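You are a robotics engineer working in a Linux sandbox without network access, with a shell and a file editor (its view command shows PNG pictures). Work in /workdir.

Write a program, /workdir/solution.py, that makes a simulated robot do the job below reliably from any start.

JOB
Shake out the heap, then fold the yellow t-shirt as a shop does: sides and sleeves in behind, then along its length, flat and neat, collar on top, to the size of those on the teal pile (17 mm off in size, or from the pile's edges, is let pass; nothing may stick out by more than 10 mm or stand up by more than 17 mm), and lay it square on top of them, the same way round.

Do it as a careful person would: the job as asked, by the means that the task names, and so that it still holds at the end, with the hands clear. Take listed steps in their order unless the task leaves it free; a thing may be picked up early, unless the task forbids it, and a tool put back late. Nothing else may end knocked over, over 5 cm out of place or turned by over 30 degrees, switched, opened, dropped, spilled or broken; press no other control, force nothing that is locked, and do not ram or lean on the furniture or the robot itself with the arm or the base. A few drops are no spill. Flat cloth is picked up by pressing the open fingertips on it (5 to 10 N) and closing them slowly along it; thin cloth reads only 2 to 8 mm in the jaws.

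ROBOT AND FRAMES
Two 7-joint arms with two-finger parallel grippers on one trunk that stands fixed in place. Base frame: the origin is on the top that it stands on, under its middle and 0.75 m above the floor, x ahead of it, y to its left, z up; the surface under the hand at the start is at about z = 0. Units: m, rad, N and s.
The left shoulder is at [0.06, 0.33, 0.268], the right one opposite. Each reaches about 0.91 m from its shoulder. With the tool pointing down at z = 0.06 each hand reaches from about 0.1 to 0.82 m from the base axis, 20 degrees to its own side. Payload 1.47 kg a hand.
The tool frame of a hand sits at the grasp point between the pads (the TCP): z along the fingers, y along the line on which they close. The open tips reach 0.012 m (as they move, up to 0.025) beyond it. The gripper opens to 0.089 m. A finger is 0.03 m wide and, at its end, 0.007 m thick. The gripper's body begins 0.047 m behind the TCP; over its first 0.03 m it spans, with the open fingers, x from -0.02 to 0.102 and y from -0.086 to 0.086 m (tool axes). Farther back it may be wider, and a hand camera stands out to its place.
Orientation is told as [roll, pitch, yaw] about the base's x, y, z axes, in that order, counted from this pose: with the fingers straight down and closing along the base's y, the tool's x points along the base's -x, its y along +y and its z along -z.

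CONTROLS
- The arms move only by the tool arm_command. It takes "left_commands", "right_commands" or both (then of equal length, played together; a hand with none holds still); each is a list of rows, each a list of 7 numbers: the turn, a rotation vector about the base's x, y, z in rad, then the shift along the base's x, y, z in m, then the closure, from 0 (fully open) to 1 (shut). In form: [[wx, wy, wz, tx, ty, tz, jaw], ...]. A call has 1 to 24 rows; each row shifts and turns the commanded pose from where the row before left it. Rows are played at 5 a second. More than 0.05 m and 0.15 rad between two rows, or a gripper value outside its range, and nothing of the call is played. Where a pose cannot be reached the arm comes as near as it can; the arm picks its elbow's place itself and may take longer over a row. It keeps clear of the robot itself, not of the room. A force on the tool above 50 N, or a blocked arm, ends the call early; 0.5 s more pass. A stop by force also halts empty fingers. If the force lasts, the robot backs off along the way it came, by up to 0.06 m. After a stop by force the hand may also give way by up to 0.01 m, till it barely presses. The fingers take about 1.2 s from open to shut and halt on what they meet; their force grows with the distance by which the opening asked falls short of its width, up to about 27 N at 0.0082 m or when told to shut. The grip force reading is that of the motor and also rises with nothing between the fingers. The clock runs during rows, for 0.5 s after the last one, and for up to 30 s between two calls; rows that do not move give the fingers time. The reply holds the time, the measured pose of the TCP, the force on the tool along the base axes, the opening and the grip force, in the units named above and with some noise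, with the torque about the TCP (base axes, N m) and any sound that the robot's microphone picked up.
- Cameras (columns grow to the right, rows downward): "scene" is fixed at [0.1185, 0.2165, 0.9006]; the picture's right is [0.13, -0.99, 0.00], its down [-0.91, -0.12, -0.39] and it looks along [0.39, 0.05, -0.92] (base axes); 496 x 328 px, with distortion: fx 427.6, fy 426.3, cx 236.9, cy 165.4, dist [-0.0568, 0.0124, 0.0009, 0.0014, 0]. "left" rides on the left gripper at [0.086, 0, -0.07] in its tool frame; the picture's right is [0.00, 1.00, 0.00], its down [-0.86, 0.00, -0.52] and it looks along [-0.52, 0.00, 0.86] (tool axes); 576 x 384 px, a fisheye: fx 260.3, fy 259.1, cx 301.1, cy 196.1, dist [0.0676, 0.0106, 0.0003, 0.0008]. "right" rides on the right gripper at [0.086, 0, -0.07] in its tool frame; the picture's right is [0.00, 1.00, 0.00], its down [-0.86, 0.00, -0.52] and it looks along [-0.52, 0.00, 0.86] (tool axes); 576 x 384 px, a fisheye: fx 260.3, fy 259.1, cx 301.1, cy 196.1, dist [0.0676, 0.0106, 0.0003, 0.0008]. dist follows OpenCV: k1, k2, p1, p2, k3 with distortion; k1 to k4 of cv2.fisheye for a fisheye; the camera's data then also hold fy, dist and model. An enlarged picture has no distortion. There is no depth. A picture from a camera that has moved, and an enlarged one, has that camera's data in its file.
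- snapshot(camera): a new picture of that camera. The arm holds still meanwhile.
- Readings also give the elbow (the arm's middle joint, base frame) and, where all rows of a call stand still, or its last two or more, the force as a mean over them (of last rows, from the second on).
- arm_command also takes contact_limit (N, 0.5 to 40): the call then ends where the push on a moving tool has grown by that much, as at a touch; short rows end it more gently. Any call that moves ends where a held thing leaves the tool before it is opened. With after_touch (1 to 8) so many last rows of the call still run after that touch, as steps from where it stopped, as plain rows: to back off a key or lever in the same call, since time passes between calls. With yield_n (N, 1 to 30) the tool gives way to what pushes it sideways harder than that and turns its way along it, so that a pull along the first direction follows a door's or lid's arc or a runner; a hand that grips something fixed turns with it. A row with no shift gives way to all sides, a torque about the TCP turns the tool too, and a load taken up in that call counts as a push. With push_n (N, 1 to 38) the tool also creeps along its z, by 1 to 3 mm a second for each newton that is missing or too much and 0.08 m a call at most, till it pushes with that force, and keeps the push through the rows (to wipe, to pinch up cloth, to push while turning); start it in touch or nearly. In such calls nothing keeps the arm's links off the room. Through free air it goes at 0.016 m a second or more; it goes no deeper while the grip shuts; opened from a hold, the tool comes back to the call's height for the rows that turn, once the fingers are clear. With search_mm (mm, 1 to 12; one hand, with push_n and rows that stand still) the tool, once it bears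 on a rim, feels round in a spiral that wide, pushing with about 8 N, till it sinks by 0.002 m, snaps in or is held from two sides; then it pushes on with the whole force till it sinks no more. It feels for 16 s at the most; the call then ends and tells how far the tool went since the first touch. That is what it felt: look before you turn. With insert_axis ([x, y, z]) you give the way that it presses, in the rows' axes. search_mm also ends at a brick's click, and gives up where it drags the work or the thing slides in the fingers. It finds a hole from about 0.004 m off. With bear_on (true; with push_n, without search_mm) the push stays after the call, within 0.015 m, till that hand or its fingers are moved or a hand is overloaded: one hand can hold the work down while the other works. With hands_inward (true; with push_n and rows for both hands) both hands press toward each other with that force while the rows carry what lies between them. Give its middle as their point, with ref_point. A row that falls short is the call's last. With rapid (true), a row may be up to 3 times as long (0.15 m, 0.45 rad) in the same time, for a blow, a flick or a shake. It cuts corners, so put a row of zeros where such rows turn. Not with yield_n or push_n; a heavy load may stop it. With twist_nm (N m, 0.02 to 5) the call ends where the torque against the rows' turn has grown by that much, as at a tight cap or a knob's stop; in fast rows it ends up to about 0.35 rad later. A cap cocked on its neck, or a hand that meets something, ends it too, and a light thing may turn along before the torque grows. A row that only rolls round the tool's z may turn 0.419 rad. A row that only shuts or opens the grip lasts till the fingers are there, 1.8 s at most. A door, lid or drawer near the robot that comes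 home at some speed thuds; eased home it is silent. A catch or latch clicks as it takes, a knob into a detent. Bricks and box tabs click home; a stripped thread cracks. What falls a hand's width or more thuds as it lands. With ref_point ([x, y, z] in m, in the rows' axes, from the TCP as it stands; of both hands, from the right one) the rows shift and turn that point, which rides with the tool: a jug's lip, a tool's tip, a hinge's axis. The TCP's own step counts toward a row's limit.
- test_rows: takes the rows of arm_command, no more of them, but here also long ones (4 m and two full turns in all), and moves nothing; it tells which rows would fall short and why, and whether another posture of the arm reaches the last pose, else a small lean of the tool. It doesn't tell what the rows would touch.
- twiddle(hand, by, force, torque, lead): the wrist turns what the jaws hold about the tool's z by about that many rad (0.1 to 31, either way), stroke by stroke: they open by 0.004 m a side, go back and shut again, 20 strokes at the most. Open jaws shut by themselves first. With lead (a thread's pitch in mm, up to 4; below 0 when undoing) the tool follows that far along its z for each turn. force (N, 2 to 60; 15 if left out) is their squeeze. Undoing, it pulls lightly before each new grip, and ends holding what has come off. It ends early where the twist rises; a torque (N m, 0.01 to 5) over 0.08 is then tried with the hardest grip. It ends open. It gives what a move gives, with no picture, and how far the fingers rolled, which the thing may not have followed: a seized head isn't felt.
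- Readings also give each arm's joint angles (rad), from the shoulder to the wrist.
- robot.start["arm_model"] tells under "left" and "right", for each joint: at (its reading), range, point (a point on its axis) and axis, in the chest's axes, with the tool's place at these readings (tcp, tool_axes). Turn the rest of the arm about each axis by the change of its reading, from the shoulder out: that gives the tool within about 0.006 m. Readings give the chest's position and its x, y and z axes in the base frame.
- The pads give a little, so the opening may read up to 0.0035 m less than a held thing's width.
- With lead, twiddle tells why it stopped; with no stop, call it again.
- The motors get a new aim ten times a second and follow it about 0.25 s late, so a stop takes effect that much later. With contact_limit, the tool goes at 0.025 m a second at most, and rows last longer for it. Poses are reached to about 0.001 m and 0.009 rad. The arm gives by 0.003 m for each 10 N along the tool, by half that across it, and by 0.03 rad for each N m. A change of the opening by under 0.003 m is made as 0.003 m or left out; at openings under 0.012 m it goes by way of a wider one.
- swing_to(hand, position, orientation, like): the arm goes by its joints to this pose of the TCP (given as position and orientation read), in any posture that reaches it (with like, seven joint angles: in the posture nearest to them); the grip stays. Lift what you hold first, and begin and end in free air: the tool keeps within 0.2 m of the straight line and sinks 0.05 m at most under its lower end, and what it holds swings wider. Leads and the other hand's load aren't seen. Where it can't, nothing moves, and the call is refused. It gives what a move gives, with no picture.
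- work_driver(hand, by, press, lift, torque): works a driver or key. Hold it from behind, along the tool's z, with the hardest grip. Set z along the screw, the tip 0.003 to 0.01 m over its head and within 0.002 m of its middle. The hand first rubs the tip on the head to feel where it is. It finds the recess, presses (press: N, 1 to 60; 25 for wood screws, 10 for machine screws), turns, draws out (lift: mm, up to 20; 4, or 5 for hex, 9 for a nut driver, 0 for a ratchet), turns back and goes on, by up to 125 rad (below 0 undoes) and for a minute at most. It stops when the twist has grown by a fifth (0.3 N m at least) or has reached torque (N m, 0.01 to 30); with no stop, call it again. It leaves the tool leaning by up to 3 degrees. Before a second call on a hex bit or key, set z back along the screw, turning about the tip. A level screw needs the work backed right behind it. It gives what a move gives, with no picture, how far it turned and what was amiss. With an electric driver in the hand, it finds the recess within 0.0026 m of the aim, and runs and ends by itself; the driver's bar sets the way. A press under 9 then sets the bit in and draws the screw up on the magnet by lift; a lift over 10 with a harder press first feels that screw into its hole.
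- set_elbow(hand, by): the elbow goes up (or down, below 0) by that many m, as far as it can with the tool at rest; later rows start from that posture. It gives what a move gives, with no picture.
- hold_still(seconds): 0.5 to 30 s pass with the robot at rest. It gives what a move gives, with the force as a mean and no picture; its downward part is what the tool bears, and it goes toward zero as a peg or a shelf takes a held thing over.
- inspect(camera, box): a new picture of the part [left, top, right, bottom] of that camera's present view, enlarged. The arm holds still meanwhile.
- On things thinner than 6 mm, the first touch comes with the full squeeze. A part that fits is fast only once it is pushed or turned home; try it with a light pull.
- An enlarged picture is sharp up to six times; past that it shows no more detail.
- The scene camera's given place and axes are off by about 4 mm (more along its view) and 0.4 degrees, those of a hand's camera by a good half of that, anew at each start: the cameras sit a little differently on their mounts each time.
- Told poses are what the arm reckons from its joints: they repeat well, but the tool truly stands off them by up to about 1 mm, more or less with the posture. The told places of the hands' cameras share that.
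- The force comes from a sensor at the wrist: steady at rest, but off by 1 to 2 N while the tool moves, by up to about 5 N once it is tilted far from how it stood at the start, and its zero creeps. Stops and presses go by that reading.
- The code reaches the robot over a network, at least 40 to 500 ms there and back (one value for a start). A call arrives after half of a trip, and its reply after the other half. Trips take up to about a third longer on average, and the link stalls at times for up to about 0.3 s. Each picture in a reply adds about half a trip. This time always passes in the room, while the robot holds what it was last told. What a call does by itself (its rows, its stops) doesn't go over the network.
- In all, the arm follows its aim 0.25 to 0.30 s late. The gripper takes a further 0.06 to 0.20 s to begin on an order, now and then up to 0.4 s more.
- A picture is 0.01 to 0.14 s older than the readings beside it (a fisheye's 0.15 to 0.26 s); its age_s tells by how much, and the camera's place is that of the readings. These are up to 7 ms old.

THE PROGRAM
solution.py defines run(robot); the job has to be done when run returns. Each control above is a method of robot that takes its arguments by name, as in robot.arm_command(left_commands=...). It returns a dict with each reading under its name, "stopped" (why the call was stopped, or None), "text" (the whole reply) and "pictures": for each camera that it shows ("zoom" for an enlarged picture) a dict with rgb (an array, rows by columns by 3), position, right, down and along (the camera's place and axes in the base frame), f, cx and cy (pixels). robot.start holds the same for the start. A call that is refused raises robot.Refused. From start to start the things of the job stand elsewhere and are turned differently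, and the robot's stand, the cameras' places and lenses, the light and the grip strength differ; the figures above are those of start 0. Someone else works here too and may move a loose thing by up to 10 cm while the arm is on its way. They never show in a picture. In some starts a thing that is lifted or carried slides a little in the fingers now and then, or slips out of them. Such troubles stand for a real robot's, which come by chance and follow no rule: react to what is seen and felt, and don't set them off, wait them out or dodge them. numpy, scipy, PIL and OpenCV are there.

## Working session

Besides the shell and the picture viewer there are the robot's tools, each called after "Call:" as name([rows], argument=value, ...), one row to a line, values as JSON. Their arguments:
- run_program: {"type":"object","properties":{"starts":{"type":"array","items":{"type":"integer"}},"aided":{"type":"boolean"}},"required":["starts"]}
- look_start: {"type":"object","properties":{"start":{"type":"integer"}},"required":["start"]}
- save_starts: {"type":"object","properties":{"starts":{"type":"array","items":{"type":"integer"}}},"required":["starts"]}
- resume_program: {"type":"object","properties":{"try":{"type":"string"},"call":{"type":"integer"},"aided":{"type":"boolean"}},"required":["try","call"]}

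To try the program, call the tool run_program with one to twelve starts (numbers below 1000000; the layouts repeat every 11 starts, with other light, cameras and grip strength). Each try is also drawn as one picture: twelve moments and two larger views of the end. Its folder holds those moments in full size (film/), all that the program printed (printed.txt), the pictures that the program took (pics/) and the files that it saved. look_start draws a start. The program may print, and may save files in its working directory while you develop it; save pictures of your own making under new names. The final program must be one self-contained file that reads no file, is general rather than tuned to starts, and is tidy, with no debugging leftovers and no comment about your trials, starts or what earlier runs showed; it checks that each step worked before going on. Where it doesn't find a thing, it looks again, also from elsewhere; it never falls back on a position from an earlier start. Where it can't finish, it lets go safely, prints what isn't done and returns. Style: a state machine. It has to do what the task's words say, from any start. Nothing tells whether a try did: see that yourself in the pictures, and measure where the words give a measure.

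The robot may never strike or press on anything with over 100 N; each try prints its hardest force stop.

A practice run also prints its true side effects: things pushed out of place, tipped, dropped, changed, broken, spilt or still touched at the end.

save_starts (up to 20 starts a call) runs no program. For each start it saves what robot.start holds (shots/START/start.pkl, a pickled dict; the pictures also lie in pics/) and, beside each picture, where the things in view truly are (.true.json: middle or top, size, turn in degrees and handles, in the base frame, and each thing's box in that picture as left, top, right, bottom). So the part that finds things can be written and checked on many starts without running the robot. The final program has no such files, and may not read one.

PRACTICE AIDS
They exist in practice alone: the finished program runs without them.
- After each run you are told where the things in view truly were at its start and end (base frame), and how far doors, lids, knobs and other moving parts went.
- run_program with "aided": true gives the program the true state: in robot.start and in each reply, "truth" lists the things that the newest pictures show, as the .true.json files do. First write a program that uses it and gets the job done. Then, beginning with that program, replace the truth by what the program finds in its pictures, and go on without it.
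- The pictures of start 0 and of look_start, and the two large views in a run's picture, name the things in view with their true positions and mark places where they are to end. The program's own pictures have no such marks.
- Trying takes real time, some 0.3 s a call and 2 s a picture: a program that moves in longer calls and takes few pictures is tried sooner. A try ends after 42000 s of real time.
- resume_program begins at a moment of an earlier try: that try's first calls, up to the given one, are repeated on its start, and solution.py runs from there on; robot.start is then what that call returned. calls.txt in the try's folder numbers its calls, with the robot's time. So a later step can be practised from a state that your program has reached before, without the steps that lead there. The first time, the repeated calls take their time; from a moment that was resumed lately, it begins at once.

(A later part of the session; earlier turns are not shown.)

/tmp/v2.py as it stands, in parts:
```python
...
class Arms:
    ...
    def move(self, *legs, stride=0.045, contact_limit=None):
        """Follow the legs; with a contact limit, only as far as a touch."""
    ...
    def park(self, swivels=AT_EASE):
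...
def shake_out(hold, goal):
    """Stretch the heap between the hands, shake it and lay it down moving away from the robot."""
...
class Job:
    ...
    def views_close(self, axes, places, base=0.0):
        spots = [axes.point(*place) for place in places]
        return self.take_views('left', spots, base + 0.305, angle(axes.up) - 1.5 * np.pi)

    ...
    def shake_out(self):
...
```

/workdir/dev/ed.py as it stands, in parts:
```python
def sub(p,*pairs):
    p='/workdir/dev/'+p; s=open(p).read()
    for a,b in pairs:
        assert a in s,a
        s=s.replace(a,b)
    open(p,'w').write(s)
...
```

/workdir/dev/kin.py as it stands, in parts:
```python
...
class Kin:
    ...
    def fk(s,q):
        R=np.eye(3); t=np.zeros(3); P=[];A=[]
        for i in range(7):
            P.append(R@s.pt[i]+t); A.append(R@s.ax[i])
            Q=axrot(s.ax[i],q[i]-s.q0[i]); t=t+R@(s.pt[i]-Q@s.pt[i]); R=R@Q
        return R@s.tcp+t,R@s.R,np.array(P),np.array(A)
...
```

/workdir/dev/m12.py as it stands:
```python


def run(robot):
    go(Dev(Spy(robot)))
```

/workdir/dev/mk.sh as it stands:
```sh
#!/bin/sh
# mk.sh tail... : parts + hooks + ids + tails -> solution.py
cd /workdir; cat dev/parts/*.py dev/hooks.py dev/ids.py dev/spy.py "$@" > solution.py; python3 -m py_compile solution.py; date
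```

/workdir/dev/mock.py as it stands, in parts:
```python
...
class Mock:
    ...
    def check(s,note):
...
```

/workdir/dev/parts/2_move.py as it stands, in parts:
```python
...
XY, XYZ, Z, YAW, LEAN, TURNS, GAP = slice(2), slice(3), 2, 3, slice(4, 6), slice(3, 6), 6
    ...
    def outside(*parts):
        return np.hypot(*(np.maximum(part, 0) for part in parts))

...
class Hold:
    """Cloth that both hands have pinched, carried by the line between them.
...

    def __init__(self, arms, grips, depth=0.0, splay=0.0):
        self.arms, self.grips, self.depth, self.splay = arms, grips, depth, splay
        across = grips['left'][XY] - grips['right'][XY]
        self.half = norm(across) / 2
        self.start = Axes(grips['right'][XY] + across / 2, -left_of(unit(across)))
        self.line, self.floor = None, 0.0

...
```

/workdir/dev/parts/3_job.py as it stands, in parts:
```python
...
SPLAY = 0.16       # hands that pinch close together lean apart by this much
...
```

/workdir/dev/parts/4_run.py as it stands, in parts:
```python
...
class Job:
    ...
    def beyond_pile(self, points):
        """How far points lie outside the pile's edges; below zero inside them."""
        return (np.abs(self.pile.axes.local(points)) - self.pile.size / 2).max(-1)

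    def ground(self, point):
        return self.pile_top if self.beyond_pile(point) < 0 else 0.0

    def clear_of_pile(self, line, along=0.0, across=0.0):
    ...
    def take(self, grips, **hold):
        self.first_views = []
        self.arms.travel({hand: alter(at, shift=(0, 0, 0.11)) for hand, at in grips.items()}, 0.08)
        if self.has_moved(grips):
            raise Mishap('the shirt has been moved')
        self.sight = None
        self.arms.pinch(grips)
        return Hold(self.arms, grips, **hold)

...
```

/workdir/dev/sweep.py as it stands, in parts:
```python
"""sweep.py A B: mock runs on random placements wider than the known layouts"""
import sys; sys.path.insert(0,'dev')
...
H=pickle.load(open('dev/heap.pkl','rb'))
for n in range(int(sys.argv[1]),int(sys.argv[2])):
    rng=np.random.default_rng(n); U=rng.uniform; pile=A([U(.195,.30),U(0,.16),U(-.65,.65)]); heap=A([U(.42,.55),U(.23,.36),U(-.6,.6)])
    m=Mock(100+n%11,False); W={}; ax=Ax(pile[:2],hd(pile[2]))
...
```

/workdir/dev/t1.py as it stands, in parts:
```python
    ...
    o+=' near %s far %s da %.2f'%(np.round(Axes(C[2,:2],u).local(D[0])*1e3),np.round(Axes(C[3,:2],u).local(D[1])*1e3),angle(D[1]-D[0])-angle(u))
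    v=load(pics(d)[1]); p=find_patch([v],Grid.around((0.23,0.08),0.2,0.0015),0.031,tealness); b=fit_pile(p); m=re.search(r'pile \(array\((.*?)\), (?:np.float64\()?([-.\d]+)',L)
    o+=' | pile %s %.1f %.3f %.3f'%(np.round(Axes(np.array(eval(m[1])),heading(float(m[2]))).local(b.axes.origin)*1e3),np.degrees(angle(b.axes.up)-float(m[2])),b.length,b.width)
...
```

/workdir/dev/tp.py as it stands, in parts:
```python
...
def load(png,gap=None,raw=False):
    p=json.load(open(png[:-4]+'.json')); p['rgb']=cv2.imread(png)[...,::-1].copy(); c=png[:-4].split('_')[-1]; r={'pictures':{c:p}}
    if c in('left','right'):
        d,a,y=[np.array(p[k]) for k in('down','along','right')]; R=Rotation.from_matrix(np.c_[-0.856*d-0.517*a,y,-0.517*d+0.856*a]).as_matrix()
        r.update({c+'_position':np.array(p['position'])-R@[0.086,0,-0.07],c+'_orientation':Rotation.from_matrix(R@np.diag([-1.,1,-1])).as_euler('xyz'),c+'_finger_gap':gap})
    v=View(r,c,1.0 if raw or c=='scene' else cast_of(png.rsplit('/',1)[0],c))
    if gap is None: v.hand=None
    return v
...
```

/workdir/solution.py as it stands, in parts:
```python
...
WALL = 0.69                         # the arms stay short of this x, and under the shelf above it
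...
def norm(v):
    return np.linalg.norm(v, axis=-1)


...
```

```bash
cd /workdir; cat dev/ed.py
```

```text
def sub(p,*pairs):
    p='/workdir/dev/'+p; s=open(p).read()
    for a,b in pairs:
        assert a in s,a
        s=s.replace(a,b)
    open(p,'w').write(s)
def cut(p,a,b,new):
    p='/workdir/dev/'+p; s=open(p).read(); i=s.index(a); j=s.index(b,i) if b else len(s); open(p,'w').write(s[:i]+new+s[j:])
```

```bash
cd /workdir; mkdir -p dev/bak031; cp dev/parts/*.py dev/bak031/; grep -n "floor" dev/parts/*.py | cut -c1-170; python3 - <<'E'
import json,glob,numpy as np
for n in range(11):
    fs=glob.glob(f'shots/{n}/pics/*scene*.true.json')
    d=json.load(open(fs[0]))
    if n==0: print(str(d)[:900])
E
```

```text
dev/parts/1_see.py:215:        floor = np.median(heights(views, grid, -0.024, 0.025)[bare])
dev/parts/1_see.py:217:            view.position[2] -= floor
dev/parts/2_move.py:71:def strain(hand, at, leans, other=None, floor=0.0):
dev/parts/2_move.py:79:    room = [WALL - 0.012 - x, z - floor - 0.008, outside(WALL - 0.24 - x, 0.58 - z) - 0.02,
dev/parts/2_move.py:92:def cleared(hand, at, axis=None, other=None, stiffness=3.0, floor=0.0):
dev/parts/2_move.py:96:    if strain(hand, at, at[None, LEAN], other, floor)[0] == 0:
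dev/parts/2_move.py:103:        cost = (200 * strain(hand, at, leans, other, floor) + tries ** 2 @ [1, stiffness]
dev/parts/2_move.py:127:def both_cleared(poses, axis, stiffness, floor=0.0):
dev/parts/2_move.py:128:    left = cleared('left', poses['left'], axis, None, stiffness, floor)
dev/parts/2_move.py:129:    right = cleared('right', poses['right'], axis, left, stiffness, floor)
dev/parts/2_move.py:130:    return {'left': cleared('left', left, axis, right, stiffness, floor), 'right': right}
dev/parts/2_move.py:317:        self.line, self.floor = None, 0.0
dev/parts/2_move.py:326:        poses = both_cleared(poses, axes.up, 1.5 if self.splay else 3.0, self.floor)
dev/parts/3_job.py:98:    hold.splay, hold.floor = SPLAY, top + 0.015
{'time_s': 0.0, 'things': [{'name': 'yellow t-shirt', 'centre': [0.442, 0.291, 0.032], 'corners': [[0.315, 0.281, 0.008], [0.371, 0.21, 0.002], [0.558, 0.33, 0.003], [0.521, 0.373, 0.004]], 'top_z': 0.111, 'own_corners': [[0.461, 0.368, 0.001], [0.447, 0.297, 0.001], [0.333, 0.273, 0.001], [0.532, 0.321, 0.001]], 'lies_open': 0.21, 'neck': [0.396, 0.218, 0.005], 'box': [184, 137, 263, 240]}, {'name': 'folded teal t-shirt', 'centre': [0.214, 0.06, 0.031], 'size': [0.189, 0.229, 0.021], 'yaw': -91.0, 'tilt': 0, 'foot_top_z': [0.021, 0.042], 'box': [277, 244, 372, 339]}, {'name': 'folded teal t-shirt', 'centre': [0.218, 0.058, 0.01], 'size': [0.189, 0.229, 0.021], 'yaw': -91.0, 'tilt': 0, 'foot_top_z': [-0.002, 0.022], 'box': [276, 255, 283, 339]}]}
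```

```bash
cd /workdir; cat dev/fake.py; cat dev/mock.py | cut -c1-220
```

```text
"""run the tail on the mock with faked perception, to catch typos"""
import sys; sys.path.insert(0,'dev')
from mock import *
from tp import load,pics,runs
g={'__name__':'__main__'}; exec(open('solution.py').read(),g); A=np.array
def poly(ax,P,chest=None):
    ax=Ax(ax.origin+rng.normal(0,0.012,2),hd(g['angle'](ax.up)+rng.normal(0,0.06))); G=g['Grid'](*g['TABLE']); import cv2; m=np.zeros(G.shape,np.uint8); Q=A([ax.point(*p) for p in P]); cv2.fillPoly(m,[np.round((G.corner-Q)/G.cell)[:,::-1].astype(np.int32)],1)
    return g['Sight']([],g['Patch'].largest(G,m>0,np.ones(G.shape,bool),0.004),None if chest is None else ax.point(chest))
Ax=g['Axes']; hd=g['heading']; rect=lambda l,w:[(-l/2,-w/2),(l/2,-w/2),(l/2,w/2),(-l/2,w/2)]
tee=[(0,-.16),(.27,-.16),(.29,-.245),(.42,-.17),(.43,0),(.42,.17),(.29,.245),(.27,.16),(0,.16)]
def behold(j,v,z):
    t=j.arms.robot.tag; L=j.lies; c=lambda l:j.clear_of_pile(l,across=.165)
    return {'shake':lambda:poly(Ax(A([.48,.28]),hd(.5)),[(-.12,0),(0,-.08),(.12,0),(0,.08)]) if L.origin[1]>0 else poly(c(g['SPREAD']),tee,.26),
      'flat':lambda:poly(c(Ax(A([.34,-.29]),hd(0))),[(0,-.16),(.27,-.245),(.3,0),(.27,.245),(0,.16)],.26),'sides':lambda:poly(c(g['SPREAD']),tee,.26),
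      'length':lambda:poly(L,rect(.435,.18),.04)}.get(t,lambda:poly(j.pile.axes,[(-.112,-.09),(.04,-.105),(.112,-.09),(.112,.09),(.04,.105),(-.112,.09)] if len(j.touches)<3 else rect(.224,.188),-.06))()
def mp(j,near):
    j.arms.park(); j.views_close(near,g['in_line'](.06),.04); P=[t for t in j.arms.robot.start['truth'] if t['name'].startswith('folded')][0]
    j.pile=g['fit_box'](poly(Ax(A(P['centre'][:2])+eval(os.environ.get('DP','0')),hd(np.radians(P['yaw']+90))),rect(.226,.186)).shirt,hd(0)); j.pile_top=.041
g['Job'].behold=behold; g['Job'].measure_pile=mp; g['Job'].has_moved=lambda *a:False; g['Job'].search=lambda j,c:A([.48,.28]) if c is g['yellowness'] else A([.2,.08])
RC=[0]
def _rel(v,s,b):
    RC[0]+=1; P=s.grid.points(s.mask)[::20]; return P,(.02+rng.random(len(P))*.02 if RC[0]%3 else np.full(len(P),.02))
g['relief']=_rel; g['find_print']=lambda v,s,*a:s.centre-[.05,0]; g['find_patch']=lambda *a:None
_t=g['Hold'].tauten; g['Hold'].tauten=lambda h,most,ease:_t(h,max(.245-h.half,.001) if most>.1 else .002,ease)
import io,contextlib,os
exec(os.environ.get('X',''),g)
"""kinematic stand-in for the robot: checks row limits, reach, joint limits, shelf, wall, table, arm-arm distance"""
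import sys,pickle,json,numpy as np
sys.path.insert(0,'/workdir/dev')
from kin import Kin
from scipy.spatial.transform import Rotation as Rot
R0=np.diag([-1.,1.,-1.])
def segd(a,b,c,d):
    t=np.linspace(0,1,9)[:,None]; P=a+(b-a)*t; Q=c+(d-c)*t
    return np.linalg.norm(P[:,None]-Q[None],axis=2).min()
class Refused(Exception): pass
class Mock:
    Refused=Refused
    def __init__(s,n,verbose=True):
        d=pickle.load(open(f'/workdir/shots/{n}/start.pkl','rb')); s.start=d; s.n=n; s.verbose=verbose
        s.things=sum([json.load(open(f'/workdir/shots/{n}/pics/000_{c}.true.json'))['things'] for c in('left','right','scene')],[]); d['truth']=s.things
        s.K={h:Kin(d['arm_model'][h],np.array([0,0,0.268])) for h in('left','right')}
        s.q={h:s.K[h].q0.copy() for h in s.K}; s.cmd={h:list(s.K[h].fk(s.q[h])[:2]) for h in s.K}; s.gap={h:0.0888 for h in s.K}
        s.t=0; s.calls=0; s.shelf=0.45 if n%11==6 else 0.50; s.wall=s.shelf+0.24; s.warn=[]
    def caps(s,h):
        p,R,P,A=s.K[h].fk(s.q[h]); x,y,z=R.T; T=p-0.247*z; g=s.gap[h]/2
        return {'upper':(P[1],P[3],0.055),'fore':(P[3],P[4],0.05),'wrist':(P[4],T,0.045),'axis':(T,p-0.08*z,0.045),'palm':(p-0.065*z-0.06*y,p-0.065*z+0.06*y,0.025),
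          'cam':(p-0.075*z+0.03*x,p-0.075*z+0.086*x,0.02),'f1':(p+0.01*z+(g+.004)*y,p-0.05*z+(g+.015)*y,0.011),'f2':(p+0.01*z-(g+.004)*y,p-0.05*z-(g+.015)*y,0.011),'base':(P[1],P[1]*[1,1,0]+[0,0,0.07],0.06)}
    def check(s,note):
        C={h:s.caps(h) for h in s.K}
        for h in C:
            for k,(a,b,r) in C[h].items():
                P=a+(b-a)*np.linspace(0,1,7)[:,None]
                d=np.hypot(np.maximum(s.shelf-P[:,0],0),np.maximum(np.maximum(0.575-P[:,2],P[:,2]-0.66),0)).min()-r
                note(h+' '+k+' shelf',d,0.008); note(h+' '+k+' wall',s.wall-P[:,0].max()-r,0.004)
                if k[0]!='f' and k!='base' or k=='fore': note(h+' '+k+' table',P[:,2].min()-r,0.012)
                if k not in('base','upper'): note(h+' '+k+' pole',min(segd(a,b,np.array([-0.02,0,z]),np.array([-0.02,0,z+.2])) for z in(0,.2,.4))-r-0.015,0.005)
                if k in('axis','palm','cam','f1','f2','wrist'): note(h+' '+k+' ownbase',segd(a,b,*C[h]['base'][:2])-r-0.06,0.005)
        for k,(a,b,r) in C['left'].items():
            for k2,(c,d,r2) in C['right'].items():
                if np.linalg.norm(a+b-c-d)/2<0.5: note('arms '+k+'/'+k2,segd(a,b,c,d)-r-r2,0.005)
    def reply(s,pics=None):
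        r={'stopped':None,'text':'','time':s.t,'pictures':pics or {},'truth':s.things}
        for h in s.K:
            p,R,P,A=s.K[h].fk(s.q[h])
            r.update({h+'_position':p.tolist(),h+'_orientation':Rot.from_matrix(R@R0.T).as_euler('xyz').tolist(),h+'_force':[0,0,0],h+'_finger_gap':max(s.gap[h],0.006),h+'_joint angles':s.q[h].tolist(),h+'_elbow':P[3].to
        return r
    def row_done(s): pass
    def solve(s,h):
        K=s.K[h]; q=s.q[h].copy(); p0,R0_,_,_=K.fk(q); p1,R1=s.cmd[h]; rv=Rot.from_matrix(R1@R0_.T).as_rotvec()
        for j in (0.25,0.5,0.75,1,1,1,1,1,1,1,1):
            p=p0+(p1-p0)*j; R=Rot.from_rotvec(rv*j).as_matrix()@R0_
            pp,RR,P,A=K.fk(q); e=np.r_[p-pp,0.3*Rot.from_matrix(R@RR.T).as_rotvec()]
            if j==1 and np.linalg.norm(e)<3e-4: break
            J=np.vstack([np.cross(A,pp-P).T,0.3*A.T]); q+=J.T@np.linalg.solve(J@J.T+0.02**2*np.eye(6),e)
        s.jump=np.abs(q-s.q[h]).max()
        return q,np.linalg.norm(e)
    def swing_to(s,hand,position,orientation,like):
        s.calls+=1; s.t+=2; s.cmd[hand]=[np.array(position),Rot.from_euler('xyz',orientation).as_matrix()@R0]
        q,e=s.K[hand].ik(*s.cmd[hand],like); assert e<0.002,('swing',hand,e); s.swing=max(getattr(s,'swing',0),np.linalg.norm(s.K[hand].fk((q+s.q[hand])/2)[0]-position)); s.q[hand]=q; return s.reply()
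    def arm_command(s,left_commands=None,right_commands=None,rapid=False,**k):
        s.calls+=1; C={h:c for h,c in(('left',left_commands),('right',right_commands)) if c is not None}; n=len(list(C.values())[0]); m=3 if rapid else 1
        assert 1<=n<=24; W={}
        def note(k,v,lim):
            if v<lim and v<W.get(k,9): W[k]=v
        for i in range(n):
            still=True; dj=0
            for h,c in C.items():
                r=np.array(c[i]); assert np.linalg.norm(r[:3])<=0.15*m and np.linalg.norm(r[3:6])<=0.05*m and 0<=r[6]<=1,(h,r)
                s.cmd[h]=[s.cmd[h][0]+r[3:6],Rot.from_rotvec(r[:3]).as_matrix()@s.cmd[h][1]]
                g=0.089*(1-r[6]); dj=max(dj,abs(g-s.gap[h])); s.gap[h]=g; still&=np.abs(r[:6]).max()<1e-9
                q,e=s.solve(h); s.q[h]=q; note(h+' unreachable',-e,-0.002)
                mg=np.minimum(q-s.K[h].lim[:,0],s.K[h].lim[:,1]-q); mg[3]+=0.12; note(h+' j%d'%(mg.argmin()+1),mg.min(),0.25); note(h+' jump',0.9*m**0.5-s.jump,0)
            if still and dj>1e-4: note('jaw-only row',0,1)
            s.check(note); s.t+=0.2; s.row_done()
        s.t+=0.7
        if W:
            s.warn.append((s.calls,W))
            if s.verbose: print('MOCK',s.calls,getattr(s,'tag',''),*['%s %.3f;'%(k,v) for k,v in sorted(W.items(),key=lambda x:x[1])[:2]])
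        return s.reply()
    def snapshot(s,camera): s.calls+=1; s.t+=0.2; return {'pictures':{camera:s.start['pictures'][camera]},'text':''}
    def inspect(s,camera,box): s.calls+=1; s.t+=0.2; return s.reply({'zoom':s.start['pictures'][camera]})
    def hold_still(s,seconds): s.calls+=1; s.t+=seconds; return s.reply()
if __name__=='__main__':
    import io,contextlib
    for n in map(int,sys.argv[1:]):
        g={'__name__':'__main__'}; exec(open('/workdir/solution.py').read(),g); m=Mock(n); b=io.StringIO()
        try:
            with contextlib.redirect_stdout(b): g['run'](m)
        finally: print('start',n,'t=%.0f'%m.t,'calls',m.calls,'swing %.1f'%getattr(m,'swing',0),end=' '); print(*[l[5:]+' |' for l in b.getvalue().split('\n') if 'MOCK' in l or 'MISHAP' in l][:7])
```

```bash
cd /workdir; python3 - <<'E'
import json,glob,numpy as np
for n in range(11):
    T=sum([json.load(open(f))['things'] for f in sorted(glob.glob(f'shots/{n}/pics/000*.true.json'))],[])
    y=[t for t in T if t['name'].startswith('yellow')][0]; p=[t for t in T if t['name'].startswith('folded')][0]
    print(n,'pile',p['centre'][:2],round(p['yaw']+90),'heap',y['centre'][:2])
E
python3 - <<'E'
import sys; sys.path.insert(0,'/workdir/dev')
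from ed import *
sub('parts/2_move.py',
("def strain(hand, at, leans, other=None, floor=0.0):","def bare_table(points):\n    return 0.0\n\n\ndef strain(hand, at, leans, other=None, floor=bare_table):"),
("z - floor - 0.008, outside(WALL - 0.24 - x, 0.58 - z) - 0.02,\n            norm(","z - floor(middles[..., XY]) - 0.008,\n            outside(WALL - 0.24 - x, 0.58 - z) - 0.02,\n            norm("),
("stiffness=3.0, floor=0.0","stiffness=3.0, floor=bare_table"),
("stiffness, floor=0.0","stiffness, floor=bare_table"),
("def __init__(self, arms, grips, depth=0.0, splay=0.0):","def __init__(self, arms, grips, floor, depth=0.0, splay=0.0):"),
("self.line, self.floor = None, 0.0","self.line, self.floor = None, floor"))
sub('parts/3_job.py',("hold.splay, hold.floor = SPLAY, top + 0.015","hold.splay, hold.floor = SPLAY, lambda points: top + 0.015"))
sub('parts/4_run.py',
("""    def ground(self, point):
        return self.pile_top if self.beyond_pile(point) < 0 else 0.0
""","""    def ground(self, points, margin=0.0):
        return self.pile_top * (self.beyond_pile(points) < margin)
"""),
("return Hold(self.arms, grips, **hold)","return Hold(self.arms, grips, lambda points: self.ground(points, 0.022), **hold)"))
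sub('sweep.py',("pile=A([U(.195,.30),U(0,.16),U(-.65,.65)]); heap=A([U(.42,.55),U(.23,.36),U(-.6,.6)])","pile=A([U(.185,.275),U(.03,.145),U(-.65,.65)]); heap=A([U(.43,.53),U(.25,.35),U(-.5,.5)])"))
E
grep -n "Hold(" dev/*.py dev/parts/*.py | grep -v "^dev/\(m[0-9]\|e[0-9]\|t[0-9]\|old\|keep\|final_v1\)" | cut -c1-150
sh dev/mk.sh dev/m12.py; (python3 dev/sweep.py 0 25 > /tmp/a.txt 2>&1 & python3 dev/sweep.py 25 50 > /tmp/b.txt 2>&1; wait); cat /tmp/a.txt /tmp/b.txt | cut -c1-210; rm -f log.txt; cp dev/final_v1.py solution.py
```

```text
0 pile [0.214, 0.06] -1 heap [0.442, 0.291]
1 pile [0.2, 0.134] 12 heap [0.497, 0.276]
2 pile [0.206, 0.067] 14 heap [0.495, 0.302]
3 pile [0.21, 0.049] 30 heap [0.467, 0.27]
4 pile [0.235, 0.075] 33 heap [0.501, 0.291]
5 pile [0.228, 0.081] 0 heap [0.502, 0.26]
6 pile [0.199, 0.102] -11 heap [0.441, 0.341]
7 pile [0.214, 0.094] 14 heap [0.52, 0.322]
8 pile [0.2, 0.062] 14 heap [0.46, 0.289]
9 pile [0.229, 0.044] 11 heap [0.498, 0.285]
10 pile [0.258, 0.041] -31 heap [0.51, 0.271]
dev/dry.py:9:        G=tip_grips(c3+0.027*u,c2-0.014*u); G={h:alter(g,z=0.13) for h,g in G.items()}; a.travel(G); h=Hold(a,G); at=h.at; h.at=lambda x,
dev/parts/4_run.py:191:        return Hold(self.arms, grips, lambda points: self.ground(points, 0.022), **hold)
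2 P [0.21 0.06 0.41] H [0.44 0.31 0.23] shake left fore pole -0.003;
4 P [0.27 0.09 0.62] H [ 0.44  0.31 -0.12] shake arms fore/wrist -0.034; shake arms fore/axis -0.034; shake left fore pole -0.010; sides PILE l -0.002;
5 P [0.26 0.12 0.02] H [ 0.46  0.26 -0.12] shake PILE r -0.007;
8 P [ 0.21  0.14 -0.24] H [ 0.51  0.34 -0.11] flat right j2 -0.906; flat right j7 -0.093; flat right upper table -0.073; flat right fore table -0.068;
10 P [0.27 0.05 0.43] H [ 0.44  0.3  -0.36] shake arms fore/wrist -0.022; shake arms fore/axis -0.022; shake left fore pole -0.003;
12 P [ 0.21  0.14 -0.4 ] H [ 0.45  0.28 -0.27] shake arms fore/wrist -0.013; shake arms fore/axis -0.013;
13 P [0.26 0.13 0.4 ] H [0.46 0.26 0.45] shake PILE r -0.003; sides PILE l -0.004;
15 P [ 0.25  0.12 -0.2 ] H [ 0.43  0.31 -0.35] shake PILE r -0.006; shake arms fore/wrist -0.041; shake arms fore/axis -0.041; shake left fore pole -0.008;
16 P [ 0.24  0.08 -0.53] H [ 0.46  0.31 -0.48] shake arms fore/wrist -0.026; shake arms fore/axis -0.026;
18 P [ 0.22  0.11 -0.28] H [0.44 0.35 0.06] shake arms fore/wrist -0.006; shake arms fore/axis -0.006; shake left fore pole -0.003;
19 P [ 0.22  0.14 -0.29] H [0.44 0.28 0.22] shake left fore pole -0.003;
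20 P [ 0.21  0.08 -0.49] H [ 0.48  0.29 -0.43] shake arms fore/wrist -0.009; shake arms fore/axis -0.009;
21 P [0.26 0.1  0.27] H [0.44 0.31 0.48] shake PILE r -0.004;
25 P [ 0.2   0.03 -0.37] H [ 0.47  0.25 -0.31] shake arms fore/wrist -0.063; shake arms fore/axis -0.063; shake arms wrist/axis -0.005; shake arms fore/fore -0.035;
28 P [0.26 0.13 0.35] H [ 0.43  0.26 -0.17] shake arms fore/wrist -0.003; shake arms fore/axis -0.003;
29 P [0.19 0.09 0.03] H [ 0.46  0.26 -0.48] shake arms fore/wrist -0.019; shake arms fore/axis -0.019;
34 P [ 0.19  0.13 -0.33] H [0.5  0.3  0.29] length right fore pole -0.006;
35 P [0.22 0.08 0.57] H [ 0.52  0.26 -0.5 ] shake left j3 0.010;
37 P [ 0.25  0.11 -0.56] H [ 0.5   0.28 -0.05] sides PILE l -0.006;
38 P [0.23 0.06 0.29] H [ 0.49  0.34 -0.46] shake arms fore/wrist -0.019; shake arms fore/axis -0.019; shake left fore pole -0.002;
41 P [ 0.27  0.12 -0.49] H [ 0.51  0.33 -0.15] sides PILE l -0.007;
46 P [ 0.27  0.04 -0.3 ] H [ 0.49  0.34 -0.42] shake arms fore/wrist -0.009; shake arms fore/axis -0.009;
47 P [ 0.25  0.12 -0.05] H [ 0.44  0.35 -0.18] shake arms fore/wrist -0.027; shake arms fore/axis -0.027; shake left fore pole -0.008;
49 P [ 0.22  0.1  -0.14] H [ 0.49  0.32 -0.49] shake arms fore/wrist -0.009; shake arms fore/axis -0.009;
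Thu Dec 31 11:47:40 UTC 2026
```

```bash
cd /workdir; cat > dev/one.py <<'E'
"""one.py N..: row-by-row arm clearance in a sweep case (tag in TAG)"""
import sys,os; sys.path.insert(0,'dev')
src=open('dev/sweep.py').read().replace("range(int(sys.argv[1]),int(sys.argv[2]))","map(int,sys.argv[1:])")
import mock
def row_done(s):
    if getattr(getattr(s,'spy',0),'tag','')!=os.environ.get('TAG','shake'): return
    W={}
    def note(k,v,lim):
        if v<lim and v<W.get(k,9): W[k]=v
    s.check(note)
    if W or os.environ.get('ALL'):
        k=min(W,key=W.get) if W else ''; o=[]
        for h in('left','right'):
            p,R,P,A=s.K[h].fk(s.q[h]); o+=[h[0],p.round(2),'W',P[4].round(2)]+(['E',P[3].round(2),'j3 %.1f'%s.q[h][2]] if h=='left' else [])
        key=(s.calls,k)
        if key!=getattr(s,'last',0) or W.get(k,0)<s.lastv-0.012: print(s.calls,k,'%.3f'%W.get(k,0),*o); s.last=key; s.lastv=W.get(k,0)
mock.Mock.row_done=row_done
exec(src)
E
sh dev/mk.sh dev/m12.py; python3 dev/one.py 25 15 16 2>&1 | cut -c1-190; rm -f log.txt; cp dev/final_v1.py solution.py
```

```text
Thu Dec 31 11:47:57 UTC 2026
25 P [ 0.2   0.03 -0.37] H [ 0.47  0.25 -0.31] 34 arms fore/axis -0.026 l [0.59 0.31 0.13] W  35 arms fore/axis -0.027 l [0.59 0.31 0.09] W  35 arms fore/wrist -0.029 l [0.59 0.31 0.05] W 36
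15 P [ 0.25  0.12 -0.2 ] H [ 0.43  0.31 -0.35] 37 arms fore/wrist -0.011 l [0.51 0.35 0.12] W 37 arms fore/wrist -0.034 l [0.5  0.32 0.16] W 41 left fore pole 0.003 l [ 0.37 -0.03  0.29]  sh
16 P [ 0.24  0.08 -0.53] H [ 0.46  0.31 -0.48] 37 arms fore/wrist -0.005 l [0.56 0.31 0.14] W 37 arms fore/wrist -0.026 l [0.55 0.29 0.18] W shake arms fore/wrist -0.026; shake arms fore/axi
```

```bash
cd /workdir; sed -i "s/\*o); s.last/*o,file=sys.stderr); s.last/" dev/one.py; sh dev/mk.sh dev/m12.py >/dev/null; python3 dev/one.py 25 15 16 2>&1 | cut -c1-190; rm -f log.txt; cp dev/final_v1.py solution.py
```

```text
34 arms fore/axis -0.026 l [0.59 0.31 0.13] W [0.47 0.25 0.35] E [0.16 0.14 0.47] j3 -1.4 r [0.39 0.25 0.13] W [0.37 0.12 0.35]
35 arms fore/axis -0.027 l [0.59 0.31 0.09] W [0.47 0.25 0.31] E [0.17 0.14 0.46] j3 -1.3 r [0.39 0.25 0.09] W [0.37 0.12 0.31]
35 arms fore/wrist -0.029 l [0.59 0.31 0.05] W [0.47 0.24 0.27] E [0.19 0.13 0.45] j3 -1.2 r [0.39 0.25 0.05] W [0.37 0.12 0.27]
36 arms fore/wrist -0.028 l [0.59 0.31 0.06] W [0.47 0.25 0.28] E [0.19 0.13 0.45] j3 -1.2 r [0.39 0.25 0.06] W [0.37 0.12 0.28]
36 arms fore/wrist -0.045 l [0.59 0.31 0.08] W [0.48 0.26 0.3 ] E [0.19 0.14 0.46] j3 -1.2 r [0.39 0.26 0.08] W [0.37 0.14 0.3 ]
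36 arms fore/wrist -0.059 l [0.59 0.31 0.09] W [0.48 0.27 0.33] E [0.19 0.16 0.47] j3 -1.3 r [0.39 0.26 0.09] W [0.37 0.16 0.33]
40 left fore pole 0.004 l [ 0.3  -0.03  0.4 ] W [ 0.19 -0.02  0.63] E [-0.06  0.09  0.4 ] j3 -2.3 r [ 0.3  -0.51  0.4 ] W [ 0.19 -0.52  0.63]
40 left fore pole -0.010 l [ 0.37 -0.03  0.29] W [ 0.26 -0.03  0.52] E [-0.04  0.06  0.36] j3 -2.1 r [ 0.37 -0.51  0.29] W [ 0.26 -0.52  0.52]
25 P [ 0.2   0.03 -0.37] H [ 0.47  0.25 -0.31] shake arms fore/wrist -0.063; shake arms fore/axis -0.063; shake arms wrist/axis -0.005; shake arms fore/fore -0.035;
37 arms fore/wrist -0.011 l [0.51 0.35 0.12] W [0.43 0.37 0.37] E [0.13 0.38 0.55] j3 -2.0 r [0.32 0.31 0.12] W [0.3  0.24 0.37]
37 arms fore/wrist -0.034 l [0.5  0.32 0.16] W [0.41 0.33 0.41] E [0.1  0.28 0.56] j3 -1.9 r [0.32 0.26 0.16] W [0.29 0.2  0.41]
41 left fore pole 0.003 l [ 0.37 -0.03  0.29] W [ 0.26 -0.02  0.52] E [-0.05  0.08  0.39] j3 -2.0 r [ 0.37 -0.51  0.29] W [ 0.26 -0.52  0.52]
15 P [ 0.25  0.12 -0.2 ] H [ 0.43  0.31 -0.35] shake PILE r -0.006; shake arms fore/wrist -0.041; shake arms fore/axis -0.041; shake left fore pole -0.008;
37 arms fore/wrist -0.005 l [0.56 0.31 0.14] W [0.48 0.35 0.39] E [0.17 0.39 0.54] j3 -2.2 r [0.37 0.29 0.14] W [0.33 0.22 0.39]
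37 arms fore/wrist -0.026 l [0.55 0.29 0.18] W [0.46 0.33 0.42] E [0.14 0.36 0.55] j3 -2.2 r [0.37 0.25 0.18] W [0.32 0.21 0.43]
16 P [ 0.24  0.08 -0.53] H [ 0.46  0.31 -0.48] shake arms fore/wrist -0.026; shake arms fore/axis -0.026;
```

```bash
cd /workdir; sh dev/mk.sh dev/m12.py >/dev/null; cp solution.py /tmp/devbuild.py; cp dev/final_v1.py solution.py
cat dev/spy.py | cut -c1-200 | head -30; cat dev/m12.py | cut -c1-200; cat dev/kin.py | cut -c1-200; python3 - <<'E'
import pickle,numpy as np
H=np.array(pickle.load(open('dev/heap.pkl','rb'))); print(H.shape,H.mean(0),H.min(0),H.max(0))
from scipy.spatial.distance import cdist
D=cdist(H,H); i,j=np.unravel_index(D.argmax(),D.shape); print(H[i],H[j],D.max())
E
```

```text
def mm(v): return np.round(np.asarray(v,float)*1e3).astype(int).tolist() if np.isfinite(v).all() else np.round(np.asarray(v,float)*1e3).tolist()
def boxlog(tag,b):
    s=np.linspace(-0.47,0.47,11)*b.length; e=crossings(b.outline,s)
    log('BOX',tag,mm(b.axes.origin),'%.3f'%angle(b.axes.up),'len',mm(b.length),'wid',mm(b.width),'fill %.2f'%b.fill,'R',mm(e[:,0]),'L',mm(e[:,1]))
_lv=level
def level(V):
    z=V[0].position[2]; _lv(V); log('LEVEL %.4f'%(V[0].position[2]-z),len(V))
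TAGS=dict(find_pile='pile0',shake_out='shake',lay_flat='flat',fold_sides='sides',fold_length='length',nudge='nudge',pat='pat',inspect='end',unfold='unfold')
class Stop(Exception): pass
class Dev(Job):
    def before(s,tag): pass
    def after(s,tag,nxt): return nxt
    def measure_pile(s,near):
        spy=s.arms.robot; t=spy.tag; spy.tag='pile'; Job.measure_pile(s,near); boxlog('pile %.4f'%s.pile_top,s.pile); spy.tag=t
    def look(s,*a,**k):
        spy=s.arms.robot; g=Job.look(s,*a,**k); tr(spy,spy.tag); log('SEEN',mm(g.shirt.centre),'area %.3f'%g.shirt.area,g.chest)
        if spy.tag in('length','place','end','unfold'):
            b=fit_box(g.shirt,s.lies.up); boxlog(dict(length='strip',place='packet').get(spy.tag,spy.tag),b)
            if spy.tag=='end': log('OFF',mm(s.pile.axes.local(b.axes.origin)),'%.1f deg'%np.degrees(wrap(angle(b.axes.up)-angle(s.pile.axes.up))))
        return g
def _wrap(name,tag):
    def f(s):
        s.arms.robot.tag=tag; log('STATE',tag,'%.0f'%s.arms.time); s.before(tag)
        try: nxt=getattr(Job,name)(s)
        except Mishap as m: log('MISHAP',m); raise
        return s.after(tag,nxt)
    setattr(Dev,name,f)
for _n,_t in TAGS.items(): _wrap(_n,_t)
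def go(j):


def run(robot):
    go(Dev(Spy(robot)))
import numpy as np
from scipy.spatial.transform import Rotation as Rot
def axrot(a,t):
    K=np.array([[0,-a[2],a[1]],[a[2],0,-a[0]],[-a[1],a[0],0]])
    return np.eye(3)+np.sin(t)*K+(1-np.cos(t))*K@K
class Kin:
    def __init__(s,model,chest):
        s.q0=np.array(model['at']); s.lim=np.array(model['range']); s.pt=np.array(model['point'])+chest
        s.ax=np.array(model['axis']); s.ax/=np.linalg.norm(s.ax,axis=1,keepdims=True)
        s.tcp=np.array(model['tcp'])+chest; s.R=Rot.from_matrix(np.array(model['tool_axes']).T).as_matrix()
    def fk(s,q):
        R=np.eye(3); t=np.zeros(3); P=[];A=[]
        for i in range(7):
            P.append(R@s.pt[i]+t); A.append(R@s.ax[i])
            Q=axrot(s.ax[i],q[i]-s.q0[i]); t=t+R@(s.pt[i]-Q@s.pt[i]); R=R@Q
        return R@s.tcp+t,R@s.R,np.array(P),np.array(A)
    def ik(s,p,R,q,iters=60,rest=None):
        q=np.array(q,float)
        for i in range(iters):
            pp,RR,P,A=s.fk(q)
            e=np.r_[p-pp,0.3*Rot.from_matrix(R@RR.T).as_rotvec()]
            if np.linalg.norm(e)<2e-4 and (rest is None or i>15): break
            J=np.vstack([np.cross(A,pp-P).T,0.3*A.T]); Ji=J.T@np.linalg.inv(J@J.T+1e-4*np.eye(6))
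            d=Ji@e
            if rest is not None and i<iters-10: d+=(np.eye(7)-Ji@J)@(0.3*rest(q))
            d*=min(1,0.4/(np.abs(d).max()+1e-9))
            q=np.clip(q+d,s.lim[:,0]+0.03,s.lim[:,1]-0.03)
        return q,np.linalg.norm(e)
(88, 2) [-0.0015846  0.001085 ] [-0.1129123  -0.09891736] [0.10092143 0.10392488]
[0.098936   0.07710686] [-0.1129123  -0.05133722] 0.24774499629601646
```

```bash
cd /workdir; cat > dev/shk.py <<'E'
"""shk.py: SHAKE_OUT alone in the mock over many heap placements, for variants"""
import sys; sys.path.insert(0,'dev')
import numpy as np, pickle, io, contextlib
from mock import Mock
from multiprocessing import Pool
SRC=''.join(open('dev/parts/'+f).read() for f in sorted(__import__('os').listdir('dev/parts')) if f.endswith('.py'))
A=np.array
def case(n):
    U=np.random.default_rng(1000+n).uniform
    return A([U(.43,.53),U(.25,.35)]),U(0.03,1.05),U(.115,.135)
def one(a):
    n,subs=a; s=SRC
    for x,y in subs:
        assert x in s,x
        s=s.replace(x,y)
    g={'__name__':'x'}; exec(s,g); g['level']=lambda v:None
    m=Mock(100+(6 if n%4==0 else 0),False); j=g['Job'](m); Ax=g['Axes']; hd=g['heading']
    j.pile=g['Box'](Ax(A([.215,.07]),hd(0)),.229,.189,1,None); j.pile_top=.041; j.has_moved=lambda g:False
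    c,d,h=case(n); j.state=g['State'].SHAKE_OUT; j.lies=Ax(c,hd(0))
    j.tips=lambda s:[np.r_[c+h*hd(d),0],np.r_[c-h*hd(d),0]]
    class Sh: centre=c; whole=True
    j.behold=lambda v,z:g['Sight']([],Sh,None)
    j.arms.move({k:g['alter'](at,z=.24) for k,at in j.arms.at.items()}); j.arms.park(); j.views_close(j.pile.axes,g['in_line'](.06),.04); m.warn=[]
    W={}
    try: j.shake_out(); j.state=g['State'].LAY_FLAT; j.arms.park(g['SWIVELS'][j.state])
    except (g['Mishap'],AssertionError) as e: W['MISHAP']=-1
    for call,w in m.warn:
        for k,v in w.items():
            if v<(0.05 if ' j' in k else -0.01 if 'unreach' in k else 0.0): 
                k='arms' if k.startswith('arms') else k; W[k]=min(v,W.get(k,9))
    return W
def test(name,subs,N=32,show=False):
    with Pool(2) as p: R=p.map(one,[(n,subs) for n in range(N)])
    keys=sorted({k for r in R for k in r})
    print(name,'|',*['%s %d %.3f;'%(k,sum(k in r for r in R),min(r.get(k,9) for r in R)) for k in keys],flush=True)
    if show:
        for n,r in enumerate(R):
            if r: c,d,h=case(n); print('  ',n,c.round(2),'%.2f %.3f'%(d,h),{k:round(v,3) for k,v in r.items()})
E
cat > /tmp/v.py <<'E'
import sys; sys.path.insert(0,'dev')
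from shk import *
test('base',[],show=True)
E
time python3 /tmp/v.py 2>&1 | sed 's/np.float64//g' | cut -c1-170 | tail -30
```

```text
base | arms 12 -0.050; left fore pole 7 -0.015; left j3 1 -0.036;
   4 [0.43 0.26] 0.17 0.123 {'arms': (-0.05), 'left fore pole': (-0.011)}
   5 [0.44 0.34] 0.32 0.128 {'arms': (-0.018), 'left fore pole': (-0.004)}
   7 [0.44 0.33] 0.69 0.119 {'arms': (-0.006), 'left fore pole': (-0.003)}
   8 [0.45 0.33] 0.25 0.135 {'arms': (-0.002)}
   9 [0.44 0.28] 0.08 0.121 {'arms': (-0.031), 'left fore pole': (-0.0)}
   11 [0.46 0.31] 0.25 0.117 {'arms': (-0.008)}
   13 [0.51 0.26] 0.72 0.124 {'arms': (-0.05), 'left fore pole': (-0.015)}
   20 [0.49 0.28] 0.11 0.129 {'arms': (-0.016)}
   22 [0.43 0.34] 0.63 0.128 {'arms': (-0.007), 'left fore pole': (-0.005)}
   26 [0.45 0.31] 0.23 0.116 {'arms': (-0.018)}
   27 [0.43 0.31] 0.61 0.115 {'arms': (-0.042), 'left fore pole': (-0.013)}
   29 [0.51 0.33] 0.08 0.119 {'left j3': (-0.036), 'arms': (-0.002)}
real	0m17.189s
user	0m32.622s
sys	0m0.271s
```

```bash
cd /workdir; cat > /tmp/v.py <<'E'
import sys; sys.path.insert(0,'dev')
from shk import *
import mock
R0=mock.Mock.reply
def rep(s,pics=None):
    r=R0(s,pics); p,R,P,A=s.K['left'].fk(s.q['left'])
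    if s.calls>12 and np.abs(s.q['left']-getattr(s,'lq',0)).max()>.12: print(s.calls,s.q['left'].round(1),p.round(2),'E',P[3].round(2)); s.lq=s.q['left'].copy()
    return r
mock.Mock.reply=rep
for n in (13,12): print(case(n)); print(one((n,[])))
E
python3 /tmp/v.py 2>&1 | sed 's/np.float64//g' | cut -c1-150
```

```text
(array([0.50944929, 0.25789795]), 0.7161127831227047, 0.12395137014766613)
14 [ 1.1 -0.1 -0.8  2.2 -0.1  1.  -1.2] [0.47 0.2  0.19] E [0.09 0.35 0.56]
16 [ 0.9 -0.5 -1.   2.4 -0.2  1.1 -1.5] [0.44 0.32 0.22] E [0.03 0.45 0.54]
19 [ 1.3 -0.2 -1.3  2.1  0.1  1.1 -1.7] [0.51 0.32 0.22] E [0.1  0.38 0.56]
22 [ 0.9  0.4 -1.1  1.8  0.6  1.3 -2. ] [0.58 0.32 0.22] E [0.18 0.26 0.53]
25 [ 1.1  0.9 -1.4  1.9  0.9  1.2  0.1] [0.59 0.33 0.14] E [0.21 0.15 0.45]
26 [ 1.   1.  -1.2  1.9  1.1  1.   0.1] [0.59 0.33 0.03] E [0.24 0.14 0.41]
27 [ 2.2  1.2 -2.4  2.   0.8  1.8  1.4] [0.36 0.12 0.41] E [-0.06  0.1   0.41]
28 [ 2.1  1.  -2.7  2.2  0.6  1.7  1. ] [0.36 0.32 0.41] E [-0.03  0.12  0.46]
29 [ 2.1  1.1 -2.3  1.7  0.9  2.   1.6] [0.32 0.01 0.43] E [-0.04  0.1   0.42]
31 [ 1.6  1.6 -1.5  1.7  1.7  1.2  1.4] [0.61 0.01 0.04] E [0.11 0.04 0.26]
33 [ 1.7  1.3 -1.9  2.1  1.1  1.7  1. ] [0.47 0.2  0.19] E [0.08 0.05 0.37]
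34 [ 1.6 -0.3 -1.2  2.2 -0.4  1.   2.2] [0.47 0.2  0.2 ] E [0.11 0.4  0.55]
35 [ 1.4 -0.2 -1.1  2.2 -0.2  1.   2. ] [0.47 0.2  0.2 ] E [0.1  0.37 0.56]
36 [ 1.  -0.1 -0.6  2.2 -0.1  1.   1.9] [0.47 0.2  0.2 ] E [0.09 0.34 0.56]
37 [ 0.5 -0.1 -0.2  2.2 -0.   1.   1.9] [0.47 0.2  0.2 ] E [0.09 0.33 0.56]
{'arms': (-0.05041872926437877), 'left fore pole': (-0.015300135235954346)}
(array([0.46063205, 0.32806467]), 0.27320514794474915, 0.13220801356934078)
14 [ 1.1 -0.1 -0.8  2.2 -0.1  1.  -1.2] [0.47 0.2  0.2 ] E [0.09 0.35 0.56]
16 [ 0.8 -0.7 -1.   2.4 -0.3  1.2 -1.5] [0.39 0.39 0.22] E [-0.03  0.48  0.51]
19 [ 1.  -0.5 -1.2  2.2 -0.2  1.1 -1.6] [0.46 0.39 0.22] E [0.04 0.46 0.54]
22 [ 1.6 -0.3 -1.7  2.  -0.1  1.1 -1.7] [0.53 0.39 0.22] E [0.11 0.43 0.54]
25 [ 2.3 -0.3 -2.3  2.  -0.3  0.9  0.4] [0.58 0.36 0.14] E [0.18 0.4  0.53]
26 [ 2.5 -0.6 -2.5  2.  -0.5  0.7  0.6] [0.58 0.36 0.03] E [0.23 0.43 0.49]
27 [ 2.4  1.  -2.4  2.   0.7  1.6  1.5] [0.36 0.13 0.41] E [-0.08  0.14  0.45]
28 [ 2.3  0.9 -2.7  2.2  0.5  1.5  1.1] [0.36 0.32 0.41] E [-0.07  0.16  0.48]
29 [ 2.3  1.  -2.3  1.7  0.8  1.8  1.8] [0.32 0.01 0.43] E [-0.06  0.14  0.46]
31 [ 1.5  1.4 -1.3  1.7  1.4  1.   1.4] [0.61 0.01 0.04] E [0.12 0.04 0.32]
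33 [ 1.8  1.  -1.8  2.2  1.   1.4  1.2] [0.47 0.2  0.19] E [0.06 0.09 0.44]
34 [ 1.7 -0.4 -1.3  2.2 -0.4  1.1  2.2] [0.47 0.2  0.2 ] E [0.12 0.42 0.54]
35 [ 1.4 -0.2 -1.   2.2 -0.2  1.   2. ] [0.47 0.2  0.19] E [0.1  0.36 0.56]
36 [ 0.9 -0.1 -0.6  2.2 -0.1  1.   1.9] [0.47 0.2  0.19] E [0.09 0.34 0.56]
37 [ 0.5 -0.1 -0.2  2.2 -0.   1.   1.9] [0.47 0.2  0.19] E [0.09 0.33 0.56]
{}
```

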